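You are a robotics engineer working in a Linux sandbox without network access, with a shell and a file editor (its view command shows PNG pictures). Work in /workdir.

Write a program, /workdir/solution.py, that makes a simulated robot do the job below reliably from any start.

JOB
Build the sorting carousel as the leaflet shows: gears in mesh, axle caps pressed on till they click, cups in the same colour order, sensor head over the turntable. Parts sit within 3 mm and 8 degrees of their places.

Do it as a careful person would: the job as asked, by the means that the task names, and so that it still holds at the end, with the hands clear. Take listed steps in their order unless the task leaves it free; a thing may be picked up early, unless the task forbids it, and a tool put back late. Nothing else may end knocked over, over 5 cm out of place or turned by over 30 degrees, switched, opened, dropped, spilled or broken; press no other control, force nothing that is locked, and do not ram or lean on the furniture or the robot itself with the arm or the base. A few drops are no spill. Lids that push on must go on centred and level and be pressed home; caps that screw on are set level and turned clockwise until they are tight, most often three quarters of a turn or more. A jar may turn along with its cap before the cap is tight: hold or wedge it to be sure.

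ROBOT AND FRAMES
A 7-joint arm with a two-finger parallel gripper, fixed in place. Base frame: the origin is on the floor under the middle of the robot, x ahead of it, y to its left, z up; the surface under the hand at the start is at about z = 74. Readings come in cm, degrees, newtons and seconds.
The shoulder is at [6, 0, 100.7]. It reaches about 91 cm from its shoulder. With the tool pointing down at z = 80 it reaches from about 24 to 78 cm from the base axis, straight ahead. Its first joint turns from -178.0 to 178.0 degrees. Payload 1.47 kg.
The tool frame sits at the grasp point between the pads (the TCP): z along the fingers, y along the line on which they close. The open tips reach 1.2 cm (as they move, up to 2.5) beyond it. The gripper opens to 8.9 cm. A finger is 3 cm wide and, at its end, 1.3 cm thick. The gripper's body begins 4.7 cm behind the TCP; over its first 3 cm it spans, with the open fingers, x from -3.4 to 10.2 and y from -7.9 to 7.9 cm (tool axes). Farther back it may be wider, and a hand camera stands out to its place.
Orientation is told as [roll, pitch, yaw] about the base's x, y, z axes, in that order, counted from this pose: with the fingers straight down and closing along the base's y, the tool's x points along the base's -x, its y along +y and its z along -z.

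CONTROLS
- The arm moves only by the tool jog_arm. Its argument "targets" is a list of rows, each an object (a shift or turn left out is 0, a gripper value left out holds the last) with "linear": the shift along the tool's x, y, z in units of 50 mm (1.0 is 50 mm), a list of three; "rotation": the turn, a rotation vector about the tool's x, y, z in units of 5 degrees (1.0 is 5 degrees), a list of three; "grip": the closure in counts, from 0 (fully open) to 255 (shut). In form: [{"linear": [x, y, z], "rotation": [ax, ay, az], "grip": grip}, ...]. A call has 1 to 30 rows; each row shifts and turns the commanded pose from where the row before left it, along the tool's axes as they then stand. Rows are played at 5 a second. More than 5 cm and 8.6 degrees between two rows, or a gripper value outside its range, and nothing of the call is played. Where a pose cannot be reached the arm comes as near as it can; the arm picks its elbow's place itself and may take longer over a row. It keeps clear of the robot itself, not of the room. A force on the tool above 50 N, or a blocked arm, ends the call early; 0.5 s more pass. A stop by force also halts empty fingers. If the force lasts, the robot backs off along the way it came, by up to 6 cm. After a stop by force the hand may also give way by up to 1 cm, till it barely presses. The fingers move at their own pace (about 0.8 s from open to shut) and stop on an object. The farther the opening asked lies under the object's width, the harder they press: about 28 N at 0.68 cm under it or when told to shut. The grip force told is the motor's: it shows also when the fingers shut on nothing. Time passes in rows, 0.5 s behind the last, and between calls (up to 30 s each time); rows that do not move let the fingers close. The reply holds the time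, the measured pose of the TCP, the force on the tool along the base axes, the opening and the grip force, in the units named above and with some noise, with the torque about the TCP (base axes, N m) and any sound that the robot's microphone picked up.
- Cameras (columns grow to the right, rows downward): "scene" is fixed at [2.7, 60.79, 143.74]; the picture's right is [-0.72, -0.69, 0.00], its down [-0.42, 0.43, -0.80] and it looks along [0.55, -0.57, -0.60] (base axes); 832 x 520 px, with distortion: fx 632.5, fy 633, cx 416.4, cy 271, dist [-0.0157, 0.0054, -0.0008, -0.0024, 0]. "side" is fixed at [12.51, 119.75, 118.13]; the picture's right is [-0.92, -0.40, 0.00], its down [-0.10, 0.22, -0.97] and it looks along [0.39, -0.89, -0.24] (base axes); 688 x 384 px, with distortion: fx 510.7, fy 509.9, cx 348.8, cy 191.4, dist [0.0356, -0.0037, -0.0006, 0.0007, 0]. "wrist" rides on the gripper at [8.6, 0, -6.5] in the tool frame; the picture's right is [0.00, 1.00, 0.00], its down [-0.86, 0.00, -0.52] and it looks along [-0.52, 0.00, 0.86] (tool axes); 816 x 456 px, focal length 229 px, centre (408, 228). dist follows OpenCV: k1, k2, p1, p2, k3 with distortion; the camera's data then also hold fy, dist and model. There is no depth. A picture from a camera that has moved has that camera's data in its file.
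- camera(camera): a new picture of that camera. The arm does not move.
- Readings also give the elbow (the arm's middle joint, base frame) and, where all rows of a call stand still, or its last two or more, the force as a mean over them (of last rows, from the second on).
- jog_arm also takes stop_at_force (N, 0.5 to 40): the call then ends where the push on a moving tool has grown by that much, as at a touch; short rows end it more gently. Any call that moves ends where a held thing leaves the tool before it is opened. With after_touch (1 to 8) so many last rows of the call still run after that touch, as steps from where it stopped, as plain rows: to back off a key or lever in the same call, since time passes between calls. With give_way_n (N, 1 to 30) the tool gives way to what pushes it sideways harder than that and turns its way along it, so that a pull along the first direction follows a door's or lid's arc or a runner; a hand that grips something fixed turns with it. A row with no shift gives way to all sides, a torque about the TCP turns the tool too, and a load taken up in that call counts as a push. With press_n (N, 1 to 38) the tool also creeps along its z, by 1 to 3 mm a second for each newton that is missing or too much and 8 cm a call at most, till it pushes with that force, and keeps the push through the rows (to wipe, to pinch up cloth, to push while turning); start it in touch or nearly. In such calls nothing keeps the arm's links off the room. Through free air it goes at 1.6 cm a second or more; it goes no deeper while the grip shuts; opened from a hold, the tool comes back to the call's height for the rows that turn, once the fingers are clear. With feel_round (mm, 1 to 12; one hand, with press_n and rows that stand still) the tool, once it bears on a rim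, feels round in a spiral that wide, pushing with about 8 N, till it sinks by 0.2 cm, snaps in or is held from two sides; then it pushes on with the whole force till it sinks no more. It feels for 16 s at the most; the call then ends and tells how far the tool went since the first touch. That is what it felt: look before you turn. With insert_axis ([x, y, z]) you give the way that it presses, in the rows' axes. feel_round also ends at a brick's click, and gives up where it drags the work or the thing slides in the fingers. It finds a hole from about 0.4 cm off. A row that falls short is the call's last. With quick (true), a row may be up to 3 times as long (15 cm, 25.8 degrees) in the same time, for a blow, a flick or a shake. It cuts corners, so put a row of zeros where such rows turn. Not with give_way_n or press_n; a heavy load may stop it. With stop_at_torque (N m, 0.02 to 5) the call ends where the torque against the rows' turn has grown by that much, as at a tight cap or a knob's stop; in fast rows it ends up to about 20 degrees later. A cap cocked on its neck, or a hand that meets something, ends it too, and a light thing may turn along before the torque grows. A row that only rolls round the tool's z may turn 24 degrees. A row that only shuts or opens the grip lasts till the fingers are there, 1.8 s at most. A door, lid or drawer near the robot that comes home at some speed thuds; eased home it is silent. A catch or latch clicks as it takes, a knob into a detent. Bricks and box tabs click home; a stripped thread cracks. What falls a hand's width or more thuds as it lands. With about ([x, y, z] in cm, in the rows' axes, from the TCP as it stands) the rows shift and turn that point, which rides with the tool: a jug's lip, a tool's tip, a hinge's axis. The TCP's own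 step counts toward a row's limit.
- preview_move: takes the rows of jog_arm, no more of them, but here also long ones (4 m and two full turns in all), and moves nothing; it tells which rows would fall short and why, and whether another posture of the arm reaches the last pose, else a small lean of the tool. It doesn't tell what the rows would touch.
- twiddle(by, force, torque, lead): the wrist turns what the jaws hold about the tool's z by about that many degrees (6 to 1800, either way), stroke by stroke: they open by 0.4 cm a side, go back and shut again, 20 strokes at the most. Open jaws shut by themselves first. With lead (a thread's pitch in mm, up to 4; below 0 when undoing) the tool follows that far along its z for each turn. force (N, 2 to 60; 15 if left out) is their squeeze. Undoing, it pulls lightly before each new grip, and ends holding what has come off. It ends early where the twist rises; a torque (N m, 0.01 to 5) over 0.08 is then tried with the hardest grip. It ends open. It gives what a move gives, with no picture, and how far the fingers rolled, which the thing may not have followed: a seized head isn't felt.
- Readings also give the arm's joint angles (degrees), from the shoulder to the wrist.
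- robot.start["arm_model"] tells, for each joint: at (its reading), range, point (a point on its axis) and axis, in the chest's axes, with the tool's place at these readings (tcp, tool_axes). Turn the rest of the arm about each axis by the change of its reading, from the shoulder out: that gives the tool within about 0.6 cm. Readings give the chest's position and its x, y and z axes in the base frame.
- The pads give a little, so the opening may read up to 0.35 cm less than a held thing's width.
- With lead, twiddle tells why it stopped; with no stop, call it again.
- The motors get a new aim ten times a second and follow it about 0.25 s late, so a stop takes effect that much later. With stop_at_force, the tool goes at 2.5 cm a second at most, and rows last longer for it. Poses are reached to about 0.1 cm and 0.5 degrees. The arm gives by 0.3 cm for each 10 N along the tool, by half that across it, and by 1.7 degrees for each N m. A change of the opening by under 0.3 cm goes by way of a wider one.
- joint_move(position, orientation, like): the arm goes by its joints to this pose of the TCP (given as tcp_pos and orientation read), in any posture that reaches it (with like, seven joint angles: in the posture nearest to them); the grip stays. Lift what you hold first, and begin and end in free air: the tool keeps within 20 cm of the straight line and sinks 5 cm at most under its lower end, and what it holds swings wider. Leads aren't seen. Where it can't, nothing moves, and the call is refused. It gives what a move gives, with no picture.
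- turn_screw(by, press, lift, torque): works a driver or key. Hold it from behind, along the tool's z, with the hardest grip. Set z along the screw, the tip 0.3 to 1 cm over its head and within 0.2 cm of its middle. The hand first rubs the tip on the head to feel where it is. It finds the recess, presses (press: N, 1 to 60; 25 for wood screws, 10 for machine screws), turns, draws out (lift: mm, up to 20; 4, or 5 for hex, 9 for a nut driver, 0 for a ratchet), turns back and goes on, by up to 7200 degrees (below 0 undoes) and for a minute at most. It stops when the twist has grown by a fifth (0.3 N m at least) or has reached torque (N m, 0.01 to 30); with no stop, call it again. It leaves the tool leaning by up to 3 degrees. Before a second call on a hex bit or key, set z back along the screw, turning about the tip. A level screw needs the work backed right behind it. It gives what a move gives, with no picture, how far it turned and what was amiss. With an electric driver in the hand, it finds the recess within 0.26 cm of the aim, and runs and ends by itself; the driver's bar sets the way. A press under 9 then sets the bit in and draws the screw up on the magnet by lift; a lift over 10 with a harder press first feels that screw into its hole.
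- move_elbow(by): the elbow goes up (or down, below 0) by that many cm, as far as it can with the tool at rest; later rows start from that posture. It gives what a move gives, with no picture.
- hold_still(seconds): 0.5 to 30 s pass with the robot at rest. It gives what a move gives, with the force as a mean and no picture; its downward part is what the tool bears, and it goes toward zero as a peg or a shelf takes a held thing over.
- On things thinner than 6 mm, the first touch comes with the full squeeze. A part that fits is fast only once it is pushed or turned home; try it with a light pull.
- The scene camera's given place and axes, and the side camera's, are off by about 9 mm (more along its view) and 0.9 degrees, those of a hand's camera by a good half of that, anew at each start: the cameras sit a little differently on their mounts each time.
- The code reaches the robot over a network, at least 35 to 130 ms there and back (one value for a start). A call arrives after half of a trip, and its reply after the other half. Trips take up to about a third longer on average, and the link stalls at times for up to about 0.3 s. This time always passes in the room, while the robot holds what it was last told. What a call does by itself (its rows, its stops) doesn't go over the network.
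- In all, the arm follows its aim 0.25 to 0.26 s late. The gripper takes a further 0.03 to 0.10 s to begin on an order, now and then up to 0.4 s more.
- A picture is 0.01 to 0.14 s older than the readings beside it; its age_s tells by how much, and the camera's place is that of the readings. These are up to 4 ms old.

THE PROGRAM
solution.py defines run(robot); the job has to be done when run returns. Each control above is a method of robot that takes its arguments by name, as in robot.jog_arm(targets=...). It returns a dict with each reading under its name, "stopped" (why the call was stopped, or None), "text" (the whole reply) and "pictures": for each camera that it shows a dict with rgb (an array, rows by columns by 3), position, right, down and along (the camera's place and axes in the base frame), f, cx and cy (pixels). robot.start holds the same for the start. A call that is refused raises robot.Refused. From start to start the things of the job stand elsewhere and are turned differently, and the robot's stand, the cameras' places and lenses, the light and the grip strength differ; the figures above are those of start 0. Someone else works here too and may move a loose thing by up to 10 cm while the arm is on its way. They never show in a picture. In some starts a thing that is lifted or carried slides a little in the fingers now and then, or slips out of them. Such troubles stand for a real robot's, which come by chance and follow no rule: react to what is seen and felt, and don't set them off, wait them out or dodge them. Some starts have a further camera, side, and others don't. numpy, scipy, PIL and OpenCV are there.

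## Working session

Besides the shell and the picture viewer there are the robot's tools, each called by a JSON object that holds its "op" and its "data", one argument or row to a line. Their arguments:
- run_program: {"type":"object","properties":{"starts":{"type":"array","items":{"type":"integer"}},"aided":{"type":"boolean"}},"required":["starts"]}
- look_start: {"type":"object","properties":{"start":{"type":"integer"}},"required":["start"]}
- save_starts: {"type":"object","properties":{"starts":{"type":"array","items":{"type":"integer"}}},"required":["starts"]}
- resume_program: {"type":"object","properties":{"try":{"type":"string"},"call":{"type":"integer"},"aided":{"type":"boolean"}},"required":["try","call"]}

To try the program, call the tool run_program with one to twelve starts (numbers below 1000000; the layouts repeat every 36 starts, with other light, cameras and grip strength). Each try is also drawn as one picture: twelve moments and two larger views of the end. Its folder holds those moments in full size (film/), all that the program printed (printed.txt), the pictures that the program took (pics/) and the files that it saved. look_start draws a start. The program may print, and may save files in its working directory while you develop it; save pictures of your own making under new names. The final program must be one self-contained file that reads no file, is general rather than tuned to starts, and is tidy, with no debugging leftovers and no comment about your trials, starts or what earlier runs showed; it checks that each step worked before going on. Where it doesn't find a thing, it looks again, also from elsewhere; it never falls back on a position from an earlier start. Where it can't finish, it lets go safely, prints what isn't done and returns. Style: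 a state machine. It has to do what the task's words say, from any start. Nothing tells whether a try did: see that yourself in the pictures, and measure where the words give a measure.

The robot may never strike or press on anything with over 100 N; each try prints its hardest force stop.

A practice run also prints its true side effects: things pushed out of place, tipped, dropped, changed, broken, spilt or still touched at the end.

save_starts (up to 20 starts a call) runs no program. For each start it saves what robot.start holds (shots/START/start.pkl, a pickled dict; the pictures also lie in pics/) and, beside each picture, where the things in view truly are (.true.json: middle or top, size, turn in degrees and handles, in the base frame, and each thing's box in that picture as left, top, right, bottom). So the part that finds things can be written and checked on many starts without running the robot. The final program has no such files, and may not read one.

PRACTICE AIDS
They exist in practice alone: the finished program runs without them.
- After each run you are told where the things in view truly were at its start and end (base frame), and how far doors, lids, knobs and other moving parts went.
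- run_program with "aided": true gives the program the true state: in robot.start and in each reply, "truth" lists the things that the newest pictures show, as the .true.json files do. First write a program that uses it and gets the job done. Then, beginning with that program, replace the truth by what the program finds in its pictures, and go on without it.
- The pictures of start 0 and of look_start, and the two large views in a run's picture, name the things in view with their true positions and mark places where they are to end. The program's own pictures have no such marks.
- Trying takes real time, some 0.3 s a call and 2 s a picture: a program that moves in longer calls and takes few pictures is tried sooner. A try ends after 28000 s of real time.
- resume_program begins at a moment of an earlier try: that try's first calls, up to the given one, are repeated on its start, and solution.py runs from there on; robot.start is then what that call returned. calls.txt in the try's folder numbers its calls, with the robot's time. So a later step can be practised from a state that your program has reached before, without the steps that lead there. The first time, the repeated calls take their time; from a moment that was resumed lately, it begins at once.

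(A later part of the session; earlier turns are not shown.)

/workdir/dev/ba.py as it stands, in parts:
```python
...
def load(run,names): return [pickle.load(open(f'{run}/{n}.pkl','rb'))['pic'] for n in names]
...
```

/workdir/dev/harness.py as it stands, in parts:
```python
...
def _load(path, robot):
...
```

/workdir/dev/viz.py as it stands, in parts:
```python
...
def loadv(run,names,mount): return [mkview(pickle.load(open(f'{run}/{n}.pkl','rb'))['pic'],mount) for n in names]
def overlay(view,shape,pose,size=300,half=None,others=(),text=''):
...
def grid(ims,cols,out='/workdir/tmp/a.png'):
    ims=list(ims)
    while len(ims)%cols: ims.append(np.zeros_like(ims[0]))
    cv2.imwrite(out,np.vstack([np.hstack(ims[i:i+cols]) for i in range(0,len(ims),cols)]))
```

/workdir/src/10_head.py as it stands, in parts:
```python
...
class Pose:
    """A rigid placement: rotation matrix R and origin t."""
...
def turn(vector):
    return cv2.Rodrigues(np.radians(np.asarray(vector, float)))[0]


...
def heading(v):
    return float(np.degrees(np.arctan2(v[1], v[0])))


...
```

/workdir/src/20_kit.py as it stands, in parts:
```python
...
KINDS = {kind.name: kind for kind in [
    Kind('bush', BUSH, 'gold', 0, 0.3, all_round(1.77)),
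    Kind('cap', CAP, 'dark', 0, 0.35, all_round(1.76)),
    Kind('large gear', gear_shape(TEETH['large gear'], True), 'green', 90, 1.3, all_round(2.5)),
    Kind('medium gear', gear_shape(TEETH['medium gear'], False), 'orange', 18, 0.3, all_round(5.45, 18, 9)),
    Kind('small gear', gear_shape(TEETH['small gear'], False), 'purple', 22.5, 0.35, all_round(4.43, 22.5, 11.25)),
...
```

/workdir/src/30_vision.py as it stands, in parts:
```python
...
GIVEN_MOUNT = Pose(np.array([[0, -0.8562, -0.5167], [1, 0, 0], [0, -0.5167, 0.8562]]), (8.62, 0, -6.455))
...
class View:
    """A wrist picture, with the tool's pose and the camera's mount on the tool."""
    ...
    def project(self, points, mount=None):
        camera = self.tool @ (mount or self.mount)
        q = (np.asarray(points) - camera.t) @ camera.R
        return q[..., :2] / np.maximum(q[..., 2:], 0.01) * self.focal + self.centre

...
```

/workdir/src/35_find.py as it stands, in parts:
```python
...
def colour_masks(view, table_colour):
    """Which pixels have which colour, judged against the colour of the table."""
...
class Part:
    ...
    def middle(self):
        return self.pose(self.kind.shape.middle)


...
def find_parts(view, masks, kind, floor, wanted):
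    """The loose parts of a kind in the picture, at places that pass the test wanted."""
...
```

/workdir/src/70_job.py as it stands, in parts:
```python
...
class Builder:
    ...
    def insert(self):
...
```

```bash
cd /workdir; cut -c1-330 runs/008_start0/log.txt | grep -v "camera off" | head -75; grep "camera off" runs/008_start0/log.txt | cut -c5-50 | head -20 | paste - - - -
```

```text
    #1 join 0 {'orientation': [0, 0, 179.80292746996668]} t 4.2 [49.56, -0.13, 103.59] err [-0.05  0.02  0.02] F [0.0, 0.7, -1.3] o 8.85 j37 -0.3 0.3 2.3s 
    #2 jog_ 8  t 6.4 [63.5, -0.54, 90.75] err [-0.   -0.06 -0.25] F [1.3, -0.3, -1.1] o 8.85 j37 -0.6 -0.8 1.2s 
    #4 jog_ 26  t 12.3 [63.51, -0.52, 89.02] err [ 0.01 -0.04  0.02] F [0.0, 0.5, 0.1] o 8.85 j37 -19.4 123.5 3.7s 
    #6 jog_ 15  t 16.0 [63.51, -0.43, 93.02] err [0.01 0.05 0.02] F [0.4, -0.2, -0.4] o 8.85 j37 -10.2 57.4 1.7s 
    #8 jog_ 20  t 20.6 [63.57, -0.44, 92.98] err [ 0.07  0.04 -0.02] F [0.0, -0.1, 0.5] o 8.85 j37 4.2 -59.1 2.5s 
    #10 jog_ 15  t 24.3 [63.54, -0.41, 89.0] err [0.04 0.07 0.  ] F [-0.3, -0.1, 0.1] o 8.85 j37 13.7 -125.8 1.9s 
calibrate [None] ->11 cpu 1.6 match 0.93 [-0.49  0.18  0.    3.01 -0.03 -0.4  -0.49  0.13 -0.26 -0.71] plate [66.01 -0.32 74.  ] -89.99
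    #12 jog_ 22  t 30.2 [50.0, -0.42, 93.03] err [-0.01 -0.09  0.03] F [0.1, 0.7, 0.1] o 8.85 j37 4.1 -0.5 3.2s 
    #14 jog_ 10  t 34.0 [49.95, 27.88, 92.96] err [-0.05  0.21 -0.04] F [0.7, -0.4, 0.4] o 8.85 j37 20.2 3.4 1.8s 
    #16 jog_ 9  t 38.1 [63.99, 27.63, 93.18] err [-0.01 -0.05  0.18] F [-0.6, -0.2, 0.2] o 8.85 j37 14.7 7.4 2.2s 
    #18 jog_ 10  t 42.7 [63.94, -0.31, 93.15] err [-0.07  0.01  0.15] F [-0.4, -0.5, -0.2] o 8.85 j37 5.5 0.9 1.9s 
    #20 jog_ 10  t 46.9 [64.09, -28.42, 92.81] err [ 0.07 -0.1  -0.19] F [0.0, 0.0, -0.1] o 8.85 j37 -4.9 -4.5 1.8s 
    #22 jog_ 9  t 50.9 [50.11, -28.39, 92.82] err [ 0.09 -0.06 -0.18] F [-0.5, 0.7, -0.5] o 8.85 j37 -9.6 -2.0 1.9s 
survey [None] ->23 cpu 9.4 bush [ 54.6 -29.3] 0.99; small gear [46.6 -9.2] 0.89; cap [53.6 -2.2] 0.94; cap [53.4 10.5] 1.00; cap [42.2  6.9] 0.93; green cup [44.1 21.8] 0.74; blue cup [53.8 20. ] 0.76; sensor head [ 55.4 -39.3] 0.60; red cup [47. 35.] 0.79; yellow cup [59.1 28.8] 0.91; bush [79.8 10.5] 0.96; mast [44.2 52.4] 0.5
next_step [bush for the large gear] ->23 cpu 0.0 
choose [bush for the large gear] ->23 cpu 0.0 
    #24 jog_ 18  t 57.1 [76.01, 11.82, 82.04] err [ 0.03  0.29 -0.07] F [0.2, 0.3, 0.3] o 3.12 j37 -13.6 56.4 3.1s 
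approach [bush for the large gear] ->25 cpu 3.0 [79.82 10.47 74.69] yaw -0.0 sure 0.96 cost 1.67 lean 35 twist 23
    #26 jog_ 4  t 60.9 [76.56, 11.5, 81.22] err [-0.08  0.18  0.11] F [0.4, -0.9, 0.1] o 3.12 j37 -13.3 56.0 2.1s 
    #27 jog_ 12 {'stop_at_force': 8} t 63.8 [79.29, 10.75, 77.27] err [0.01 0.14 0.06] F [1.0, -0.1, -0.2] o 3.12 j37 -12.1 54.3 2.0s 
    #28 jog_ 1  t 65.0 [79.31, 10.73, 77.29] err [0.03 0.12 0.08] F [0.1, -0.2, -0.6] o 1.79 j37 -12.1 54.3 1.5s mean force: [-0.04, 0.39, 0.46]
pick [bush for the large gear] ->28 cpu 0.0 
    #29 jog_ 25  t 70.7 [65.7, 2.63, 87.85] err [-0.03 -0.09 -0.04] F [-0.2, 0.5, -0.6] o 1.79 j37 62.4 -65.2 5.0s 
carry [bush for the large gear] ->30 cpu 0.2 cost 0.06 drop 0 twist -57 inhand 0.56 n=104 [ 0.02  0.01  0.03 -0.07  0.  ]
    #31 jog_ 3  t 72.0 [65.72, 2.75, 87.12] err [-0.01  0.03 -0.07] F [-0.3, 0.8, 0.1] o 1.79 j37 61.7 -65.2 1.1s 
    #32 jog_ 30 {'stop_at_force': 7} t 78.5 [65.72, 2.67, 78.43] err [-0.01 -0.05 -0.02] F [-3.4, -3.7, 1.1] o 1.76 j37 52.7 -67.2 5.2s 
    #33 jog_ 2 {'stop_at_force': 7} t 79.5 [65.75, 2.68, 78.31] err [ 0.02 -0.04  0.22] F [-5.5, -3.2, 5.3] o 1.76 j37 52.6 -67.3 1.6s 
insert [bush for the large gear] ->33 cpu 0.0 gap 0.02
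    #34 jog_ 1  t 80.9 [65.73, 2.7, 78.3] err [ 0.   -0.02  0.21] F [-0.1, 0.0, 0.4] o 2.47 j37 52.7 -67.5 1.0s mean force: [-0.29, 0.09, -0.04]
    #35 jog_ 8  t 83.1 [62.47, -3.03, 87.36] err [ 0.04 -0.04 -0.15] F [0.5, 0.3, 0.4] o 2.47 j37 66.3 -71.5 1.3s 
release [bush for the large gear] ->35 cpu 0.0 
    #36 jog_ 1  t 84.4 [62.46, -3.01, 87.35] err [ 0.03 -0.02 -0.16] F [-0.2, -0.5, 0.2] o 8.87 j37 66.3 -71.5 0.7s mean force: [0.09, 0.04, 0.13]
check [bush for the large gear] ->37 cpu 0.1 match 0.73 n=146 [ 0.   -0.01  0.04 -0.  ]
next_step [bush for the medium gear] ->37 cpu 0.0 
choose [bush for the medium gear] ->37 cpu 0.0 
    #38 move 0 {'by': 8} t 86.0 [62.48, -3.09, 87.36] err [ 0.05 -0.1  -0.15] F [-0.4, 0.3, 1.0] o 8.87 j37 35.6 -97.7 0.8s out of reach, approached as far as the arm can: row 1
    #39 jog_ 19  t 91.3 [75.2, -18.4, 82.01] err [-0.    0.34  0.01] F [1.2, 0.4, -0.4] o 3.2 j37 6.0 -35.2 2.4s 
approach [bush for the medium gear] ->40 cpu 1.6 [ 76.61 -18.38  74.69] yaw -0.0 sure 0.95 cost 0.69 lean 15 twist -30
    #41 jog_ 4  t 93.9 [75.51, -18.44, 81.08] err [0.04 0.25 0.08] F [0.6, -0.1, -0.5] o 3.2 j37 6.0 -35.2 1.4s 
    #42 jog_ 10 {'stop_at_force': 8} t 96.5 [76.52, -18.16, 77.06] err [ 0.04  0.26 -0.04] F [0.3, 0.2, 0.1] o 3.2 j37 5.8 -35.0 1.5s 
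    #43 jog_ 1  t 97.7 [76.54, -18.16, 77.1] err [ 0.06  0.26 -0.  ] F [-0.1, 0.1, 0.1] o 1.83 j37 5.8 -35.0 1.4s mean force: [0.0, -0.11, -0.08]
pick [bush for the medium gear] ->43 cpu 0.0 
    #44 jog_ 22  t 102.8 [64.16, -2.84, 87.78] err [0.18 0.16 0.08] F [-0.2, 0.5, 0.1] o 1.83 j37 26.0 -97.5 3.7s 
carry [bush for the medium gear] ->45 cpu 0.2 cost 0.00 drop 0 twist -93 inhand 0.68 n=108 [-0.02  0.   -0.02 -0.16  0.  ]
    #46 jog_ 6  t 104.7 [64.07, -2.67, 82.08] err [ 0.09  0.33 -0.02] F [-0.6, 0.0, 0.0] o 1.83 j37 24.9 -97.9 1.9s 
    #47 jog_ 16 {'stop_at_force': 7} t 106.5 [64.15, -2.8, 81.43] err [0.17 0.2  3.53] F [0.6, -0.3, 0.3] o 1.83 j37 24.7 -98.1 1.9s stopped in row 6: the force on the tool changed by as much as was asked; the commanded pose now lies on the row's line, as far along as the tool got
    #48 jog_ 3 {'press_n': 12, 'feel_round': 4} t 117.8 [63.91, -3.15, 77.96] err [-0.24 -0.35 -3.47] F [-0.2, 0.4, 0.3] o 1.72 j37 25.0 -100.9 10.0s mean force: [-1.27, -0.79, 6.13] | the tool went since the first touch: [-0.11, -0.15, -0.13] | stopped in row 3: it sank and bears again, or is held from two sides; the commanded 
insert [bush for the medium gear] ->48 cpu 0.0 gap -0.14
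    #49 jog_ 1  t 118.8 [64.01, -3.22, 77.94] err [ 0.1  -0.07 -0.02] F [-0.2, -0.1, 0.5] o 2.54 j37 25.0 -101.0 1.3s mean force: [-0.06, -0.1, -0.11]
    #50 jog_ 7  t 120.8 [63.67, -5.98, 87.47] err [-0.09 -0.05  0.01] F [-0.3, 0.0, 0.3] o 2.54 j37 26.7 -102.5 0.9s 
release [bush for the medium gear] ->50 cpu 0.0 
    #51 jog_ 1  t 122.1 [63.67, -5.98, 87.45] err [-0.09 -0.05 -0.01] F [0.2, -0.9, 0.0] o 8.9 j37 26.7 -102.5 0.6s mean force: [0.09, -0.09, 0.15]
check [bush for the medium gear] ->52 cpu 0.1 match 0.86 n=164 [0.03 0.   0.07 0.  ]
next_step [bush for the small gear] ->52 cpu 0.0 
choose [bush for the small gear] ->52 cpu 0.0 
    #53 move 0 {'by': 8} t 123.4 [63.66, -5.84, 87.41] err [-0.1   0.09 -0.05] F [0.3, 1.1, 1.0] o 8.85 j37 5.9 -110.2 0.6s out of reach, approached as far as the arm can: row 1
    #54 jog_ 16  t 128.3 [72.07, -24.35, 81.95] err [ 0.15 -0.12 -0.05] F [0.2, 0.8, 0.4] o 3.19 j37 -3.3 -78.4 1.9s 
approach [bush for the small gear] ->55 cpu 2.2 [ 72.94 -23.25  74.69] yaw 0.0 sure 0.89 cost 0.73 lean 15 twist -64
    #56 jog_ 4  t 131.4 [72.19, -24.18, 80.97] err [ 0.08 -0.09 -0.03] F [0.5, -0.5, 0.1] o 3.19 j37 -3.2 -78.5 1.3s 
    #57 jog_ 10 {'stop_at_force': 8} t 134.0 [72.87, -23.43, 77.14] err [ 0.02 -0.08  0.04] F [0.1, 0.5, 0.4] o 3.19 j37 -2.5 -78.4 1.2s 
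    #58 jog_ 1  t 135.1 [72.87, -23.43, 77.15] err [ 0.02 -0.08  0.05] F [0.1, 0.5, -0.5] o 1.78 j37 -2.5 -78.4 0.8s mean force: [-0.13, -0.33, 0.2]
pick [bush for the small gear] ->58 cpu 0.0 
    #59 jog_ 30  t 141.8 [67.3, -6.66, 87.79] err [ 0.19 -0.21  0.03] F [0.1, 0.1, 0.8] o 1.78 j37 -42.7 77.1 5.4s 
    #60 jog_ 2  t 142.8 [67.12, -6.38, 87.63] err [ 0.11 -0.21 -0.12] F [-0.2, -1.5, 0.8] o 1.78 j37 -43.2 79.4 0.8s 
carry [bush for the small gear] ->61 cpu 0.2 cost 0.03 drop 0 twist 84 inhand 0.67 n=103 [-0.03 -0.   -0.03 -0.16 -0.  ]
    #62 jog_ 6  t 144.7 [67.02, -6.36, 82.13] err [ 0.01 -0.19 -0.02] F [-0.1, 0.2, 0.3] o 1.78 j37 -40.7 79.4 1.4s 
    #63 jog_ 16 {'stop_at_force': 7} t 148.5 [67.02, -6.26, 78.13] err [ 0.01 -0.09  0.18] F [-2.9, 0.9, 2.1] o 1.78 j37 -38.6 79.5 3.0s 
insert [bush for the small gear] ->63 cpu 0.0 gap -0.02
    #64 jog_ 1  t 149.8 [67.02, -6.26, 78.14] err [ 0.01 -0.09  0.19] F [0.2, -0.3, 0.9] o 2.45 j37 -38.6 79.5 1.0s mean force: [-0.15, -0.08, 0.13]
    #65 jog_ 7  t 151.8 [67.25, -3.8, 87.38] err [ 0.24 -0.17 -0.02] F [-0.3, -0.1, -0.2] o 2.45 j37 -42.1 82.2 1.0s 
release [bush for the small gear] ->65 cpu 0.0 
    #66 jog_ 1  t 153.2 [67.25, -3.79, 87.37] err [ 0.24 -0.16 -0.03] F [-0.1, -0.1, 0.0] o 8.88 j37 -42.1 82.2 1.4s mean force: [0.05, 0.21, 0.08]
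check [bush for the small gear] ->67 cpu 0.1 match 0.70 n=102 [ 0.01 -0.   -0.28  0.  ]
next_step [bush for the pinion] ->67 cpu 0.0 
choose [bush for the pinion] ->67 cpu 0.0 
#3 camera off [ 0.03  0.06 -0.02] 1.9s	#5 camera off [ 0.    0.04 -0.04] 1.8s	#7 camera off [ 0.01  0.05 -0.02] 1.3s	#9 camera off [0.   0.05 0.01] 1.7s
#11 camera off [-0.02  0.03  0.02] 1.4s	#13 camera off [ 0.02  0.02 -0.03] 2.1s	#15 camera off [ 0.04  0.04 -0.01] 1.4s	#17 camera off [ 0.01  0.03 -0.02] 1.7s
#19 camera off [ 0.02  0.05 -0.02] 1.3s	#21 camera off [ 0.01  0.06 -0.02] 1.7s	#23 camera off [ 0.01  0.04 -0.02] 1.5s	#25 camera off [-0.02  0.06 -0.01] 1.7s
#30 camera off [ 0.    0.01 -0.01] 1.7s	#37 camera off [ 0.    0.03 -0.02] 1.7s	#40 camera off [-0.01  0.02 -0.01] 1.7s	#45 camera off [0.04 0.01 0.  ] 1.7s
#52 camera off [ 0.01  0.02 -0.02] 1.3s	#55 camera off [ 0.01  0.03 -0.03] 1.7s	#61 camera off [0.03 0.05 0.01] 1.7s	#67 camera off [ 0.01  0.05 -0.01] 1.2s
```

```bash
cd /workdir && cut -c1-300 runs/008_start0/log.txt | grep -v "camera off" | sed -n '88,112p'; grep '^survey' runs/008_start0/log.txt | cut -c300-; ls runs/008_start0/film
```

```text
    #78 jog_ 1  t 178.1 [64.97, -9.64, 77.79] err [-0.23  0.13  0.08] F [-0.5, -0.4, -0.5] o 2.58 j37 -19.7 85.4 1.0s mean force: [0.43, -0.35, 0.39]
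    #79 jog_ 7  t 180.1 [65.06, -9.64, 87.27] err [-0.14  0.13  0.17] F [1.0, -0.3, -0.3] o 2.58 j37 -22.2 87.7 1.1s 
release [bush for the pinion] ->79 cpu 0.0 
    #80 jog_ 1  t 181.4 [65.08, -9.62, 87.21] err [-0.12  0.15  0.11] F [0.0, -0.2, 0.7] o 8.88 j37 -22.2 87.7 0.9s mean force: [0.02, 0.21, -0.06]
check [bush for the pinion] ->81 cpu 0.1 match 0.89 n=151 [-0.    0.    0.05  0.  ]
next_step [large gear] ->81 cpu 0.0 
choose [large gear] ->81 cpu 0.0 
    #82 jog_ 11  t 184.8 [62.76, -28.66, 81.72] err [-0.37  0.06  0.02] F [0.5, -0.1, 0.3] o 3.88 j37 -17.9 41.9 1.8s 
approach [large gear] ->83 cpu 4.2 [ 63.09 -28.78  75.9 ] yaw 88.6 sure 0.51 cost 0.16 lean 0 twist 35
    #84 jog_ 5  t 190.1 [62.73, -28.75, 81.77] err [-0.36  0.03  0.08] F [0.5, -0.1, 0.2] o 3.88 j37 -15.1 28.1 2.5s 
    #85 jog_ 10 {'stop_at_force': 8} t 192.7 [62.89, -28.84, 77.89] err [-0.2  -0.06  0.1 ] F [0.4, -0.9, -0.9] o 3.88 j37 -14.4 27.7 1.4s 
    #86 jog_ 1  t 193.8 [62.89, -28.83, 77.9] err [-0.2  -0.05  0.11] F [0.7, -0.3, -0.3] o 2.49 j37 -14.4 27.7 1.8s mean force: [0.06, 0.07, 0.24]
pick [large gear] ->86 cpu 0.0 
    #87 jog_ 16  t 197.7 [65.8, 3.37, 88.64] err [-0.18  0.12  0.14] F [0.0, 0.0, -1.4] o 2.49 j37 -10.3 60.3 3.5s 
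carry [large gear] ->88 cpu 0.2 cost 0.00 drop 0 twist 63 inhand 0.82 n=510 [ 0.02  0.   -0.01  0.22  0.61]
    #89 jog_ 3  t 199.0 [65.87, 3.29, 87.92] err [-0.11  0.04  0.12] F [0.7, 0.1, -1.2] o 2.49 j37 -10.3 60.1 1.4s 
    #90 jog_ 28 {'stop_at_force': 7} t 205.2 [65.91, 3.26, 80.29] err [-0.07  0.01  0.19] F [3.7, -1.1, 1.2] o 2.49 j37 -9.5 59.3 6.5s 
insert [large gear] ->90 cpu 0.0 gap -0.01
    #91 jog_ 1  t 206.2 [65.81, 3.3, 80.26] err [-0.17  0.05  0.16] F [-0.9, 0.1, 0.0] o 3.19 j37 -9.4 58.9 1.7s mean force: [0.9, -0.49, 0.11]
    #92 jog_ 6  t 207.9 [65.85, 3.38, 87.28] err [-0.13  0.13  0.18] F [0.2, 0.6, 0.4] o 3.19 j37 -10.2 59.8 1.4s 
release [large gear] ->92 cpu 0.0 
    #93 jog_ 1  t 209.3 [65.85, 3.39, 87.27] err [-0.13  0.14  0.17] F [-1.0, 0.8, -0.4] o 8.88 j37 -10.2 59.8 0.8s mean force: [0.1, 0.06, -0.21]
check [large gear] ->94 cpu 0.1 match 0.54 n=805 [-0.02 -0.01  0.02 -0.15]
next_step [medium gear] ->94 cpu 0.0 
choose [medium gear] ->94 cpu 0.0 
0.5] 0.96; mast [44.2 52.4] 0.53; bush [ 76.6 -18.4] 0.99; bush [ 72.9 -23.2] 0.99; large gear [ 63.1 -28.7] 0.82; turntable [75.1 32. ] 0.90; medium gear [ 73.4 -34.3] 0.95; pinion [ 65.9 -38.1] 0.81; cap [ 47.3 -40.7] 0.93; crank [ 44.7 -19.2] 0.92; mast [ 47.9 -31.7] 0.69; sensor head [ 54.6 -40.5] 0.59
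00_0s.png
01_12s.png
02_38s.png
03_57s.png
04_71s.png
05_91s.png
06_103s.png
07_135s.png
08_152s.png
09_171s.png
10_205s.png
11_223s.png
```

View /workdir/runs/008_start0/film.png

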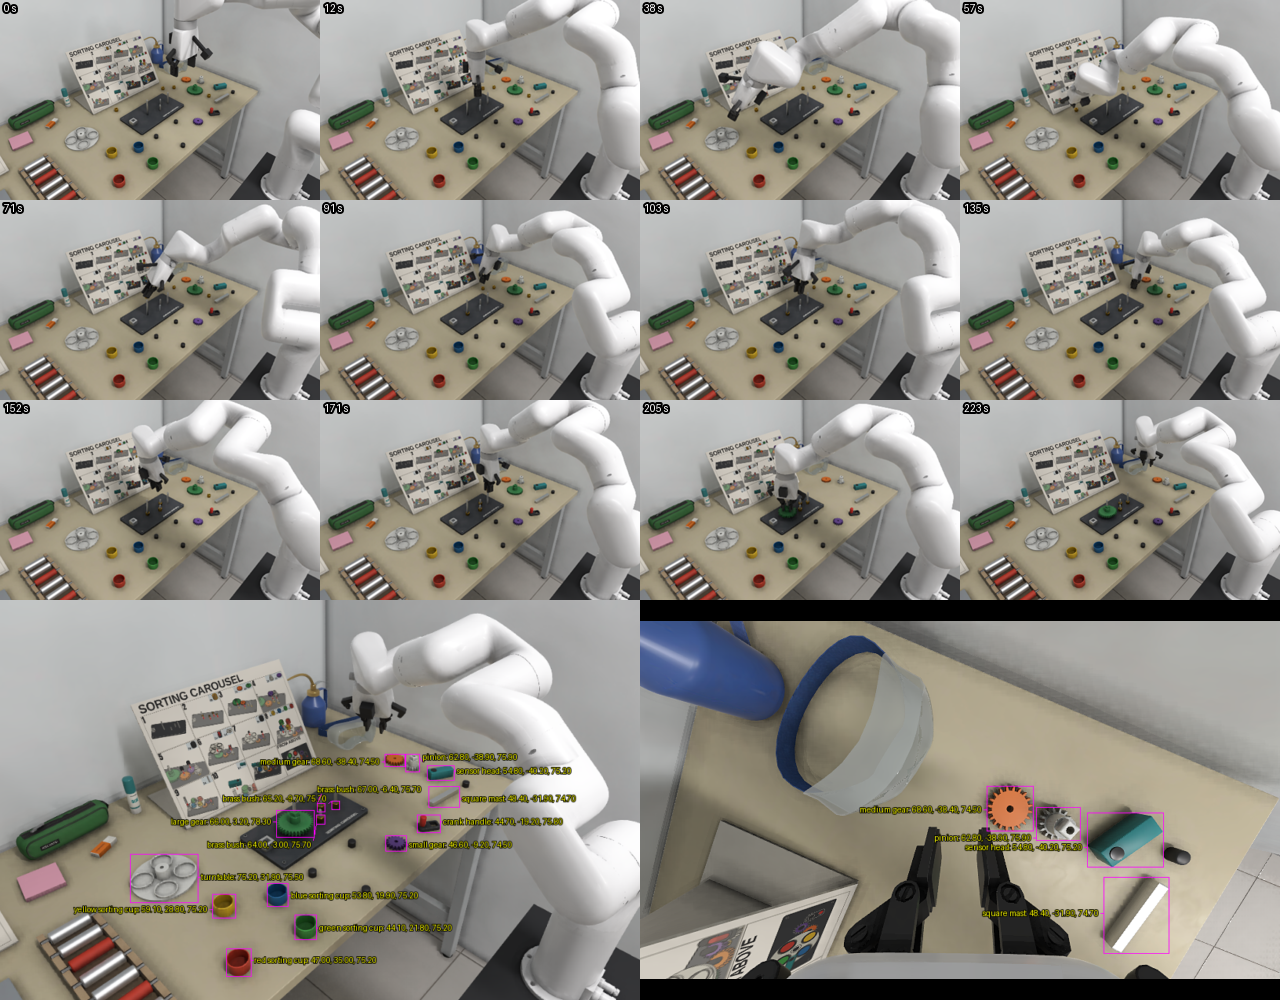

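```bash
cd /workdir && cut -c1-260 runs/008_start0/log.txt | grep -A9 "choose \[medium" ; cat >> dev/viz.py <<'E'
def loadrun(path):
    d=pickle.load(open(path,'rb')); return View(d['pic'],Pose(*d['tool']),d['opening'],Pose(*d['mount']))
def crop(view,point,half=80,size=400,text=''):
    c=view.project(np.array(point,float)); k=size/2/half
    M=np.array([[k,0,size/2-k*c[0]],[0,k,size/2-k*c[1]]])
    im=cv2.warpAffine(view.rgb,M,(size,size),flags=cv2.INTER_CUBIC).clip(0,255).astype(np.uint8)[:,:,::-1].copy()
    cv2.putText(im,text,(2,12),0,0.4,(0,0,255),1,cv2.LINE_AA); return im
def state(path):
    return S._load(path,None)[0]
E
python - <<'E'
import sys; sys.path.insert(0,'/workdir/dev')
from viz import *
R='/workdir/runs/008_start0/'
import glob
print(sorted(glob.glob(R+'[sv]09*')))
ims=[]
b=state(R+'s096.pkl'); v=loadrun(R+'v096.pkl'); ims.append(overlay(v,b.part.kind.shape,b.part.pose,400))
b=state(R+'s083.pkl'); v=loadrun(R+'v083.pkl'); ims.append(overlay(v,b.part.kind.shape,b.part.pose,400))
b=state(R+'s030.pkl'); v=loadrun(R+'v030.pkl'); ims.append(overlay(v,b.part.kind.shape,b.in_hand.pose,400,half=80))
b=state(R+'s088.pkl'); v=loadrun(R+'v088.pkl'); ims.append(overlay(v,b.part.kind.shape,b.in_hand.pose,400))
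grid(ims,4)
E
```

```text
choose [medium gear] ->94 cpu 0.0 
    #95 jog_ 15  t 213.5 [72.2, -31.92, 82.43] err [-0.32  0.05  0.33] F [0.3, -1.1, 0.1] o 6.85 j37 -22.2 51.8 2.0s 
    #96 camera off [0.02 0.05 0.01] 1.4s
approach [medium gear] ->96 cpu 2.4 [ 73.41 -34.32  74.5 ] yaw 12.8 sure 0.74 cost 1.33 lean 25 twist 41
    #97 jog_ 4  t 216.9 [72.52, -32.53, 80.94] err [-0.17  0.01  0.13] F [0.2, -0.2, 0.0] o 6.85 j37 -21.8 51.6 1.5s 
    #98 jog_ 11 {'stop_at_force': 8} t 219.6 [73.03, -34.25, 77.09] err [-0.34 -0.02  0.18] F [-0.2, -0.1, 0.3] o 6.85 j37 -20.9 51.1 2.1s 
    #99 jog_ 1  t 221.3 [73.06, -34.23, 77.14] err [-0.31 -0.    0.23] F [1.1, -1.0, 3.1] o 5.45 j37 -21.0 51.1 1.3s mean force: [-0.12, -0.38, 1.23]
pick [medium gear] ->99 cpu 0.0 
    #100 jog_ 30  t 223.0 [73.25, -34.27, 86.12] err [  7.64 -25.58  -1.98] F [0.5, 0.8, 1.6] o 2.74 j37 -21.4 48.5 1.6s stopped in row 6: the held thing left the tool; the commanded pose is now the measured one
Traceback (most recent call last):
['/workdir/runs/008_start0/s090.pkl', '/workdir/runs/008_start0/s092.pkl', '/workdir/runs/008_start0/s094.pkl', '/workdir/runs/008_start0/s096.pkl', '/workdir/runs/008_start0/s099.pkl', '/workdir/runs/008_start0/v094.pkl', '/workdir/runs/008_start0/v096.pkl']
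```

View /workdir/tmp/a.png

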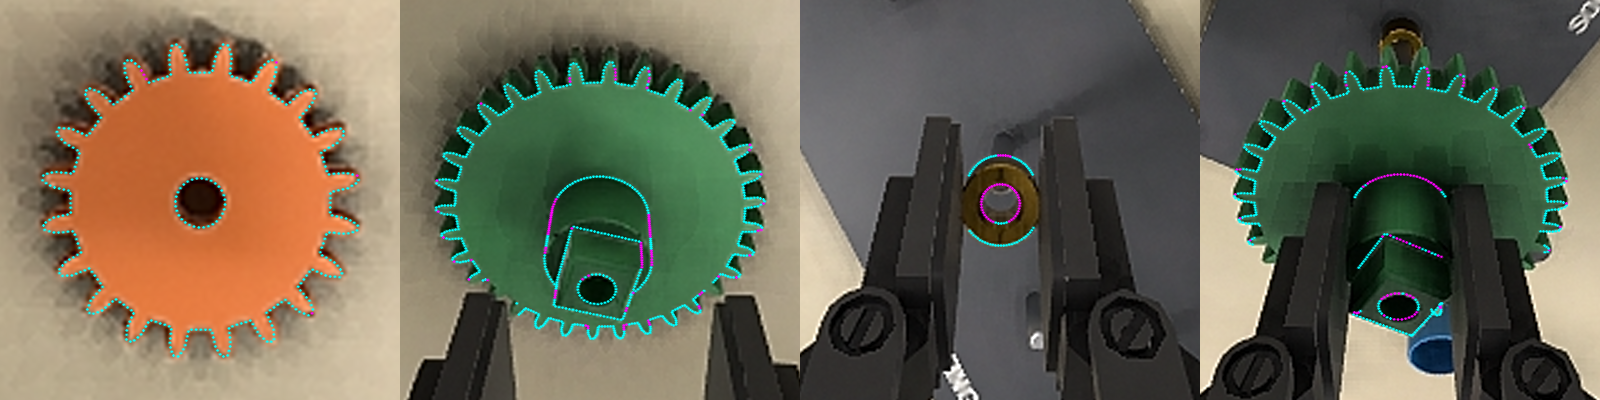

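```bash
cd /workdir && python - <<'E'
import json,glob,numpy as np,collections
D=collections.defaultdict(list); gaps=[]
for d in glob.glob('shots/*'):
    T={}
    for f in glob.glob(d+'/pics/*.true.json'):
        for t in json.load(open(f))['things']: T[(t['name'],tuple(t['centre']))]=t
    for t in T.values(): D[t['name']].append((round(np.hypot(t['centre'][0]-6,t['centre'][1])),int(d[6:])))
    L=list(T.values())
    for i,a in enumerate(L):
        for b in L[:i]:
            r=lambda t: (5.1 if 'mast' in t['name'] else t['size'][0]/2)
            gaps.append((round(np.hypot(a['centre'][0]-b['centre'][0],a['centre'][1]-b['centre'][1])-r(a)-r(b),1),a['name'],b['name'],d[6:]))
for k,v in D.items(): print(k,sorted(v)[::-1][:7],min(v))
print(sorted(gaps)[:8])
E
```

```text
large gear [(73, 18), (71, 73), (71, 37), (71, 7), (71, 1), (70, 5), (68, 3)] (36, 12)
medium gear [(83, 18), (83, 7), (81, 14), (78, 73), (78, 37), (78, 1), (76, 108)] (53, 21)
small gear [(83, 73), (83, 37), (83, 1), (77, 23), (73, 16), (73, 7), (72, 13)] (42, 0)
pinion [(76, 18), (71, 108), (71, 72), (71, 36), (71, 0), (70, 7), (66, 4)] (35, 23)
brass bush [(75, 108), (75, 72), (75, 36), (75, 0), (73, 108), (73, 72), (73, 36)] (32, 6)
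turntable [(82, 6), (81, 14), (78, 7), (76, 108), (76, 72), (76, 36), (76, 16)] (56, 22)
red sorting cup [(68, 38), (68, 2), (66, 6), (58, 15), (58, 11), (58, 8), (57, 7)] (36, 17)
green sorting cup [(66, 13), (65, 19), (65, 5), (62, 12), (59, 4), (56, 9), (53, 14)] (31, 23)
blue sorting cup [(69, 19), (64, 22), (64, 14), (62, 7), (61, 6), (58, 5), (56, 16)] (33, 15)
yellow sorting cup [(66, 11), (64, 6), (60, 108), (60, 72), (60, 36), (60, 0), (56, 20)] (30, 9)
crank handle [(72, 73), (72, 37), (72, 1), (69, 14), (67, 38), (67, 2), (64, 20)] (35, 12)
square mast [(66, 14), (57, 73), (57, 37), (57, 1), (54, 5), (53, 108), (53, 72)] (35, 12)
sensor head [(79, 5), (73, 8), (68, 14), (66, 18), (65, 73), (65, 37), (65, 1)] (33, 15)
[(np.float64(-2.7), 'sensor head', 'square mast', '16'), (np.float64(-1.9), 'square mast', 'pinion', '9'), (np.float64(-1.6), 'square mast', 'crank handle', '23'), (np.float64(-1.1), 'square mast', 'brass bush', '2'), (np.float64(-1.1), 'square mast', 'brass bush', '38'), (np.float64(0.2), 'square mast', 'small gear', '4'), (np.float64(0.6), 'square mast', 'brass bush', '0'), (np.float64(0.6), 'square mast', 'brass bush', '108')]
```

```bash
cd /workdir && python - <<'E'
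import sys; sys.path.insert(0,'/workdir/dev')
from viz import *
R='/workdir/runs/008_start0/'
ims=[]
b=state(R+'s023.pkl'); w=b.world
for n in ('v013','v019','v021','v023','v083','v096'):
    v=loadrun(R+n+'.pkl'); m=colour_masks(v,w.table_colour)
    for k in ('sensor head','mast'):
        for p in find_parts(v,m,KINDS[k],74,lambda p:p[1]<-20 and p[0]<60):
            ims.append(overlay(v,p.kind.shape,p.pose,260,text=f'{n} {p.middle[:2].round(2)} {p.pose.yaw if k!="mast" else heading(p.pose.R[:,2]):.0f} {p.sureness:.2f}'))
grid(ims,6)
E
```

```text
(no output)
```

View /workdir/tmp/a.png

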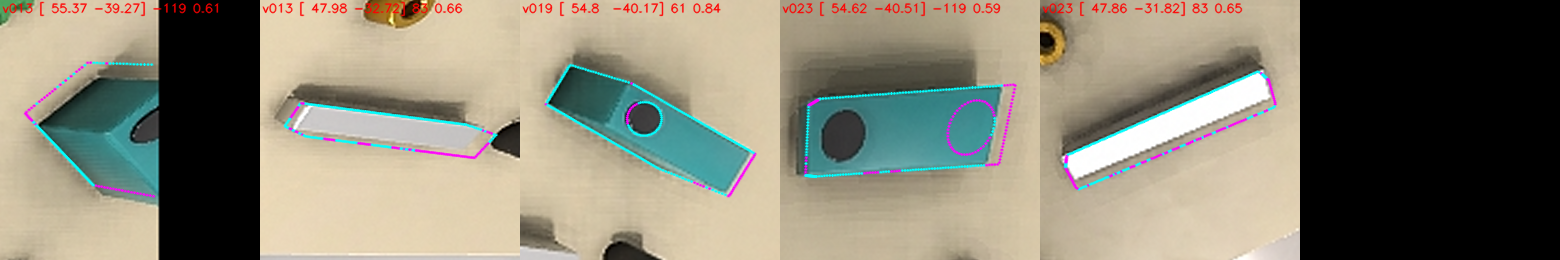

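```bash
cd /workdir && python - <<'E'
import sys; sys.path.insert(0,'/workdir/dev')
from viz import *
mount=GIVEN_MOUNT@Pose(turn((-0.035,-0.352,-0.413)),(0.093,-0.311,-0.635))
ims=[]
for v in loadv('/workdir/runs/006_start0',[f'head{i}' for i in range(4)],mount): ims.append(crop(v,(54.8,-40.2,75.2),80,380))
for v in loadv('/workdir/runs/006_start0',[f'mast{i}' for i in range(4)],mount): ims.append(crop(v,(48.4,-31.9,74.7),100,380))
grid(ims,4)
E
```

```text
(no output)
```

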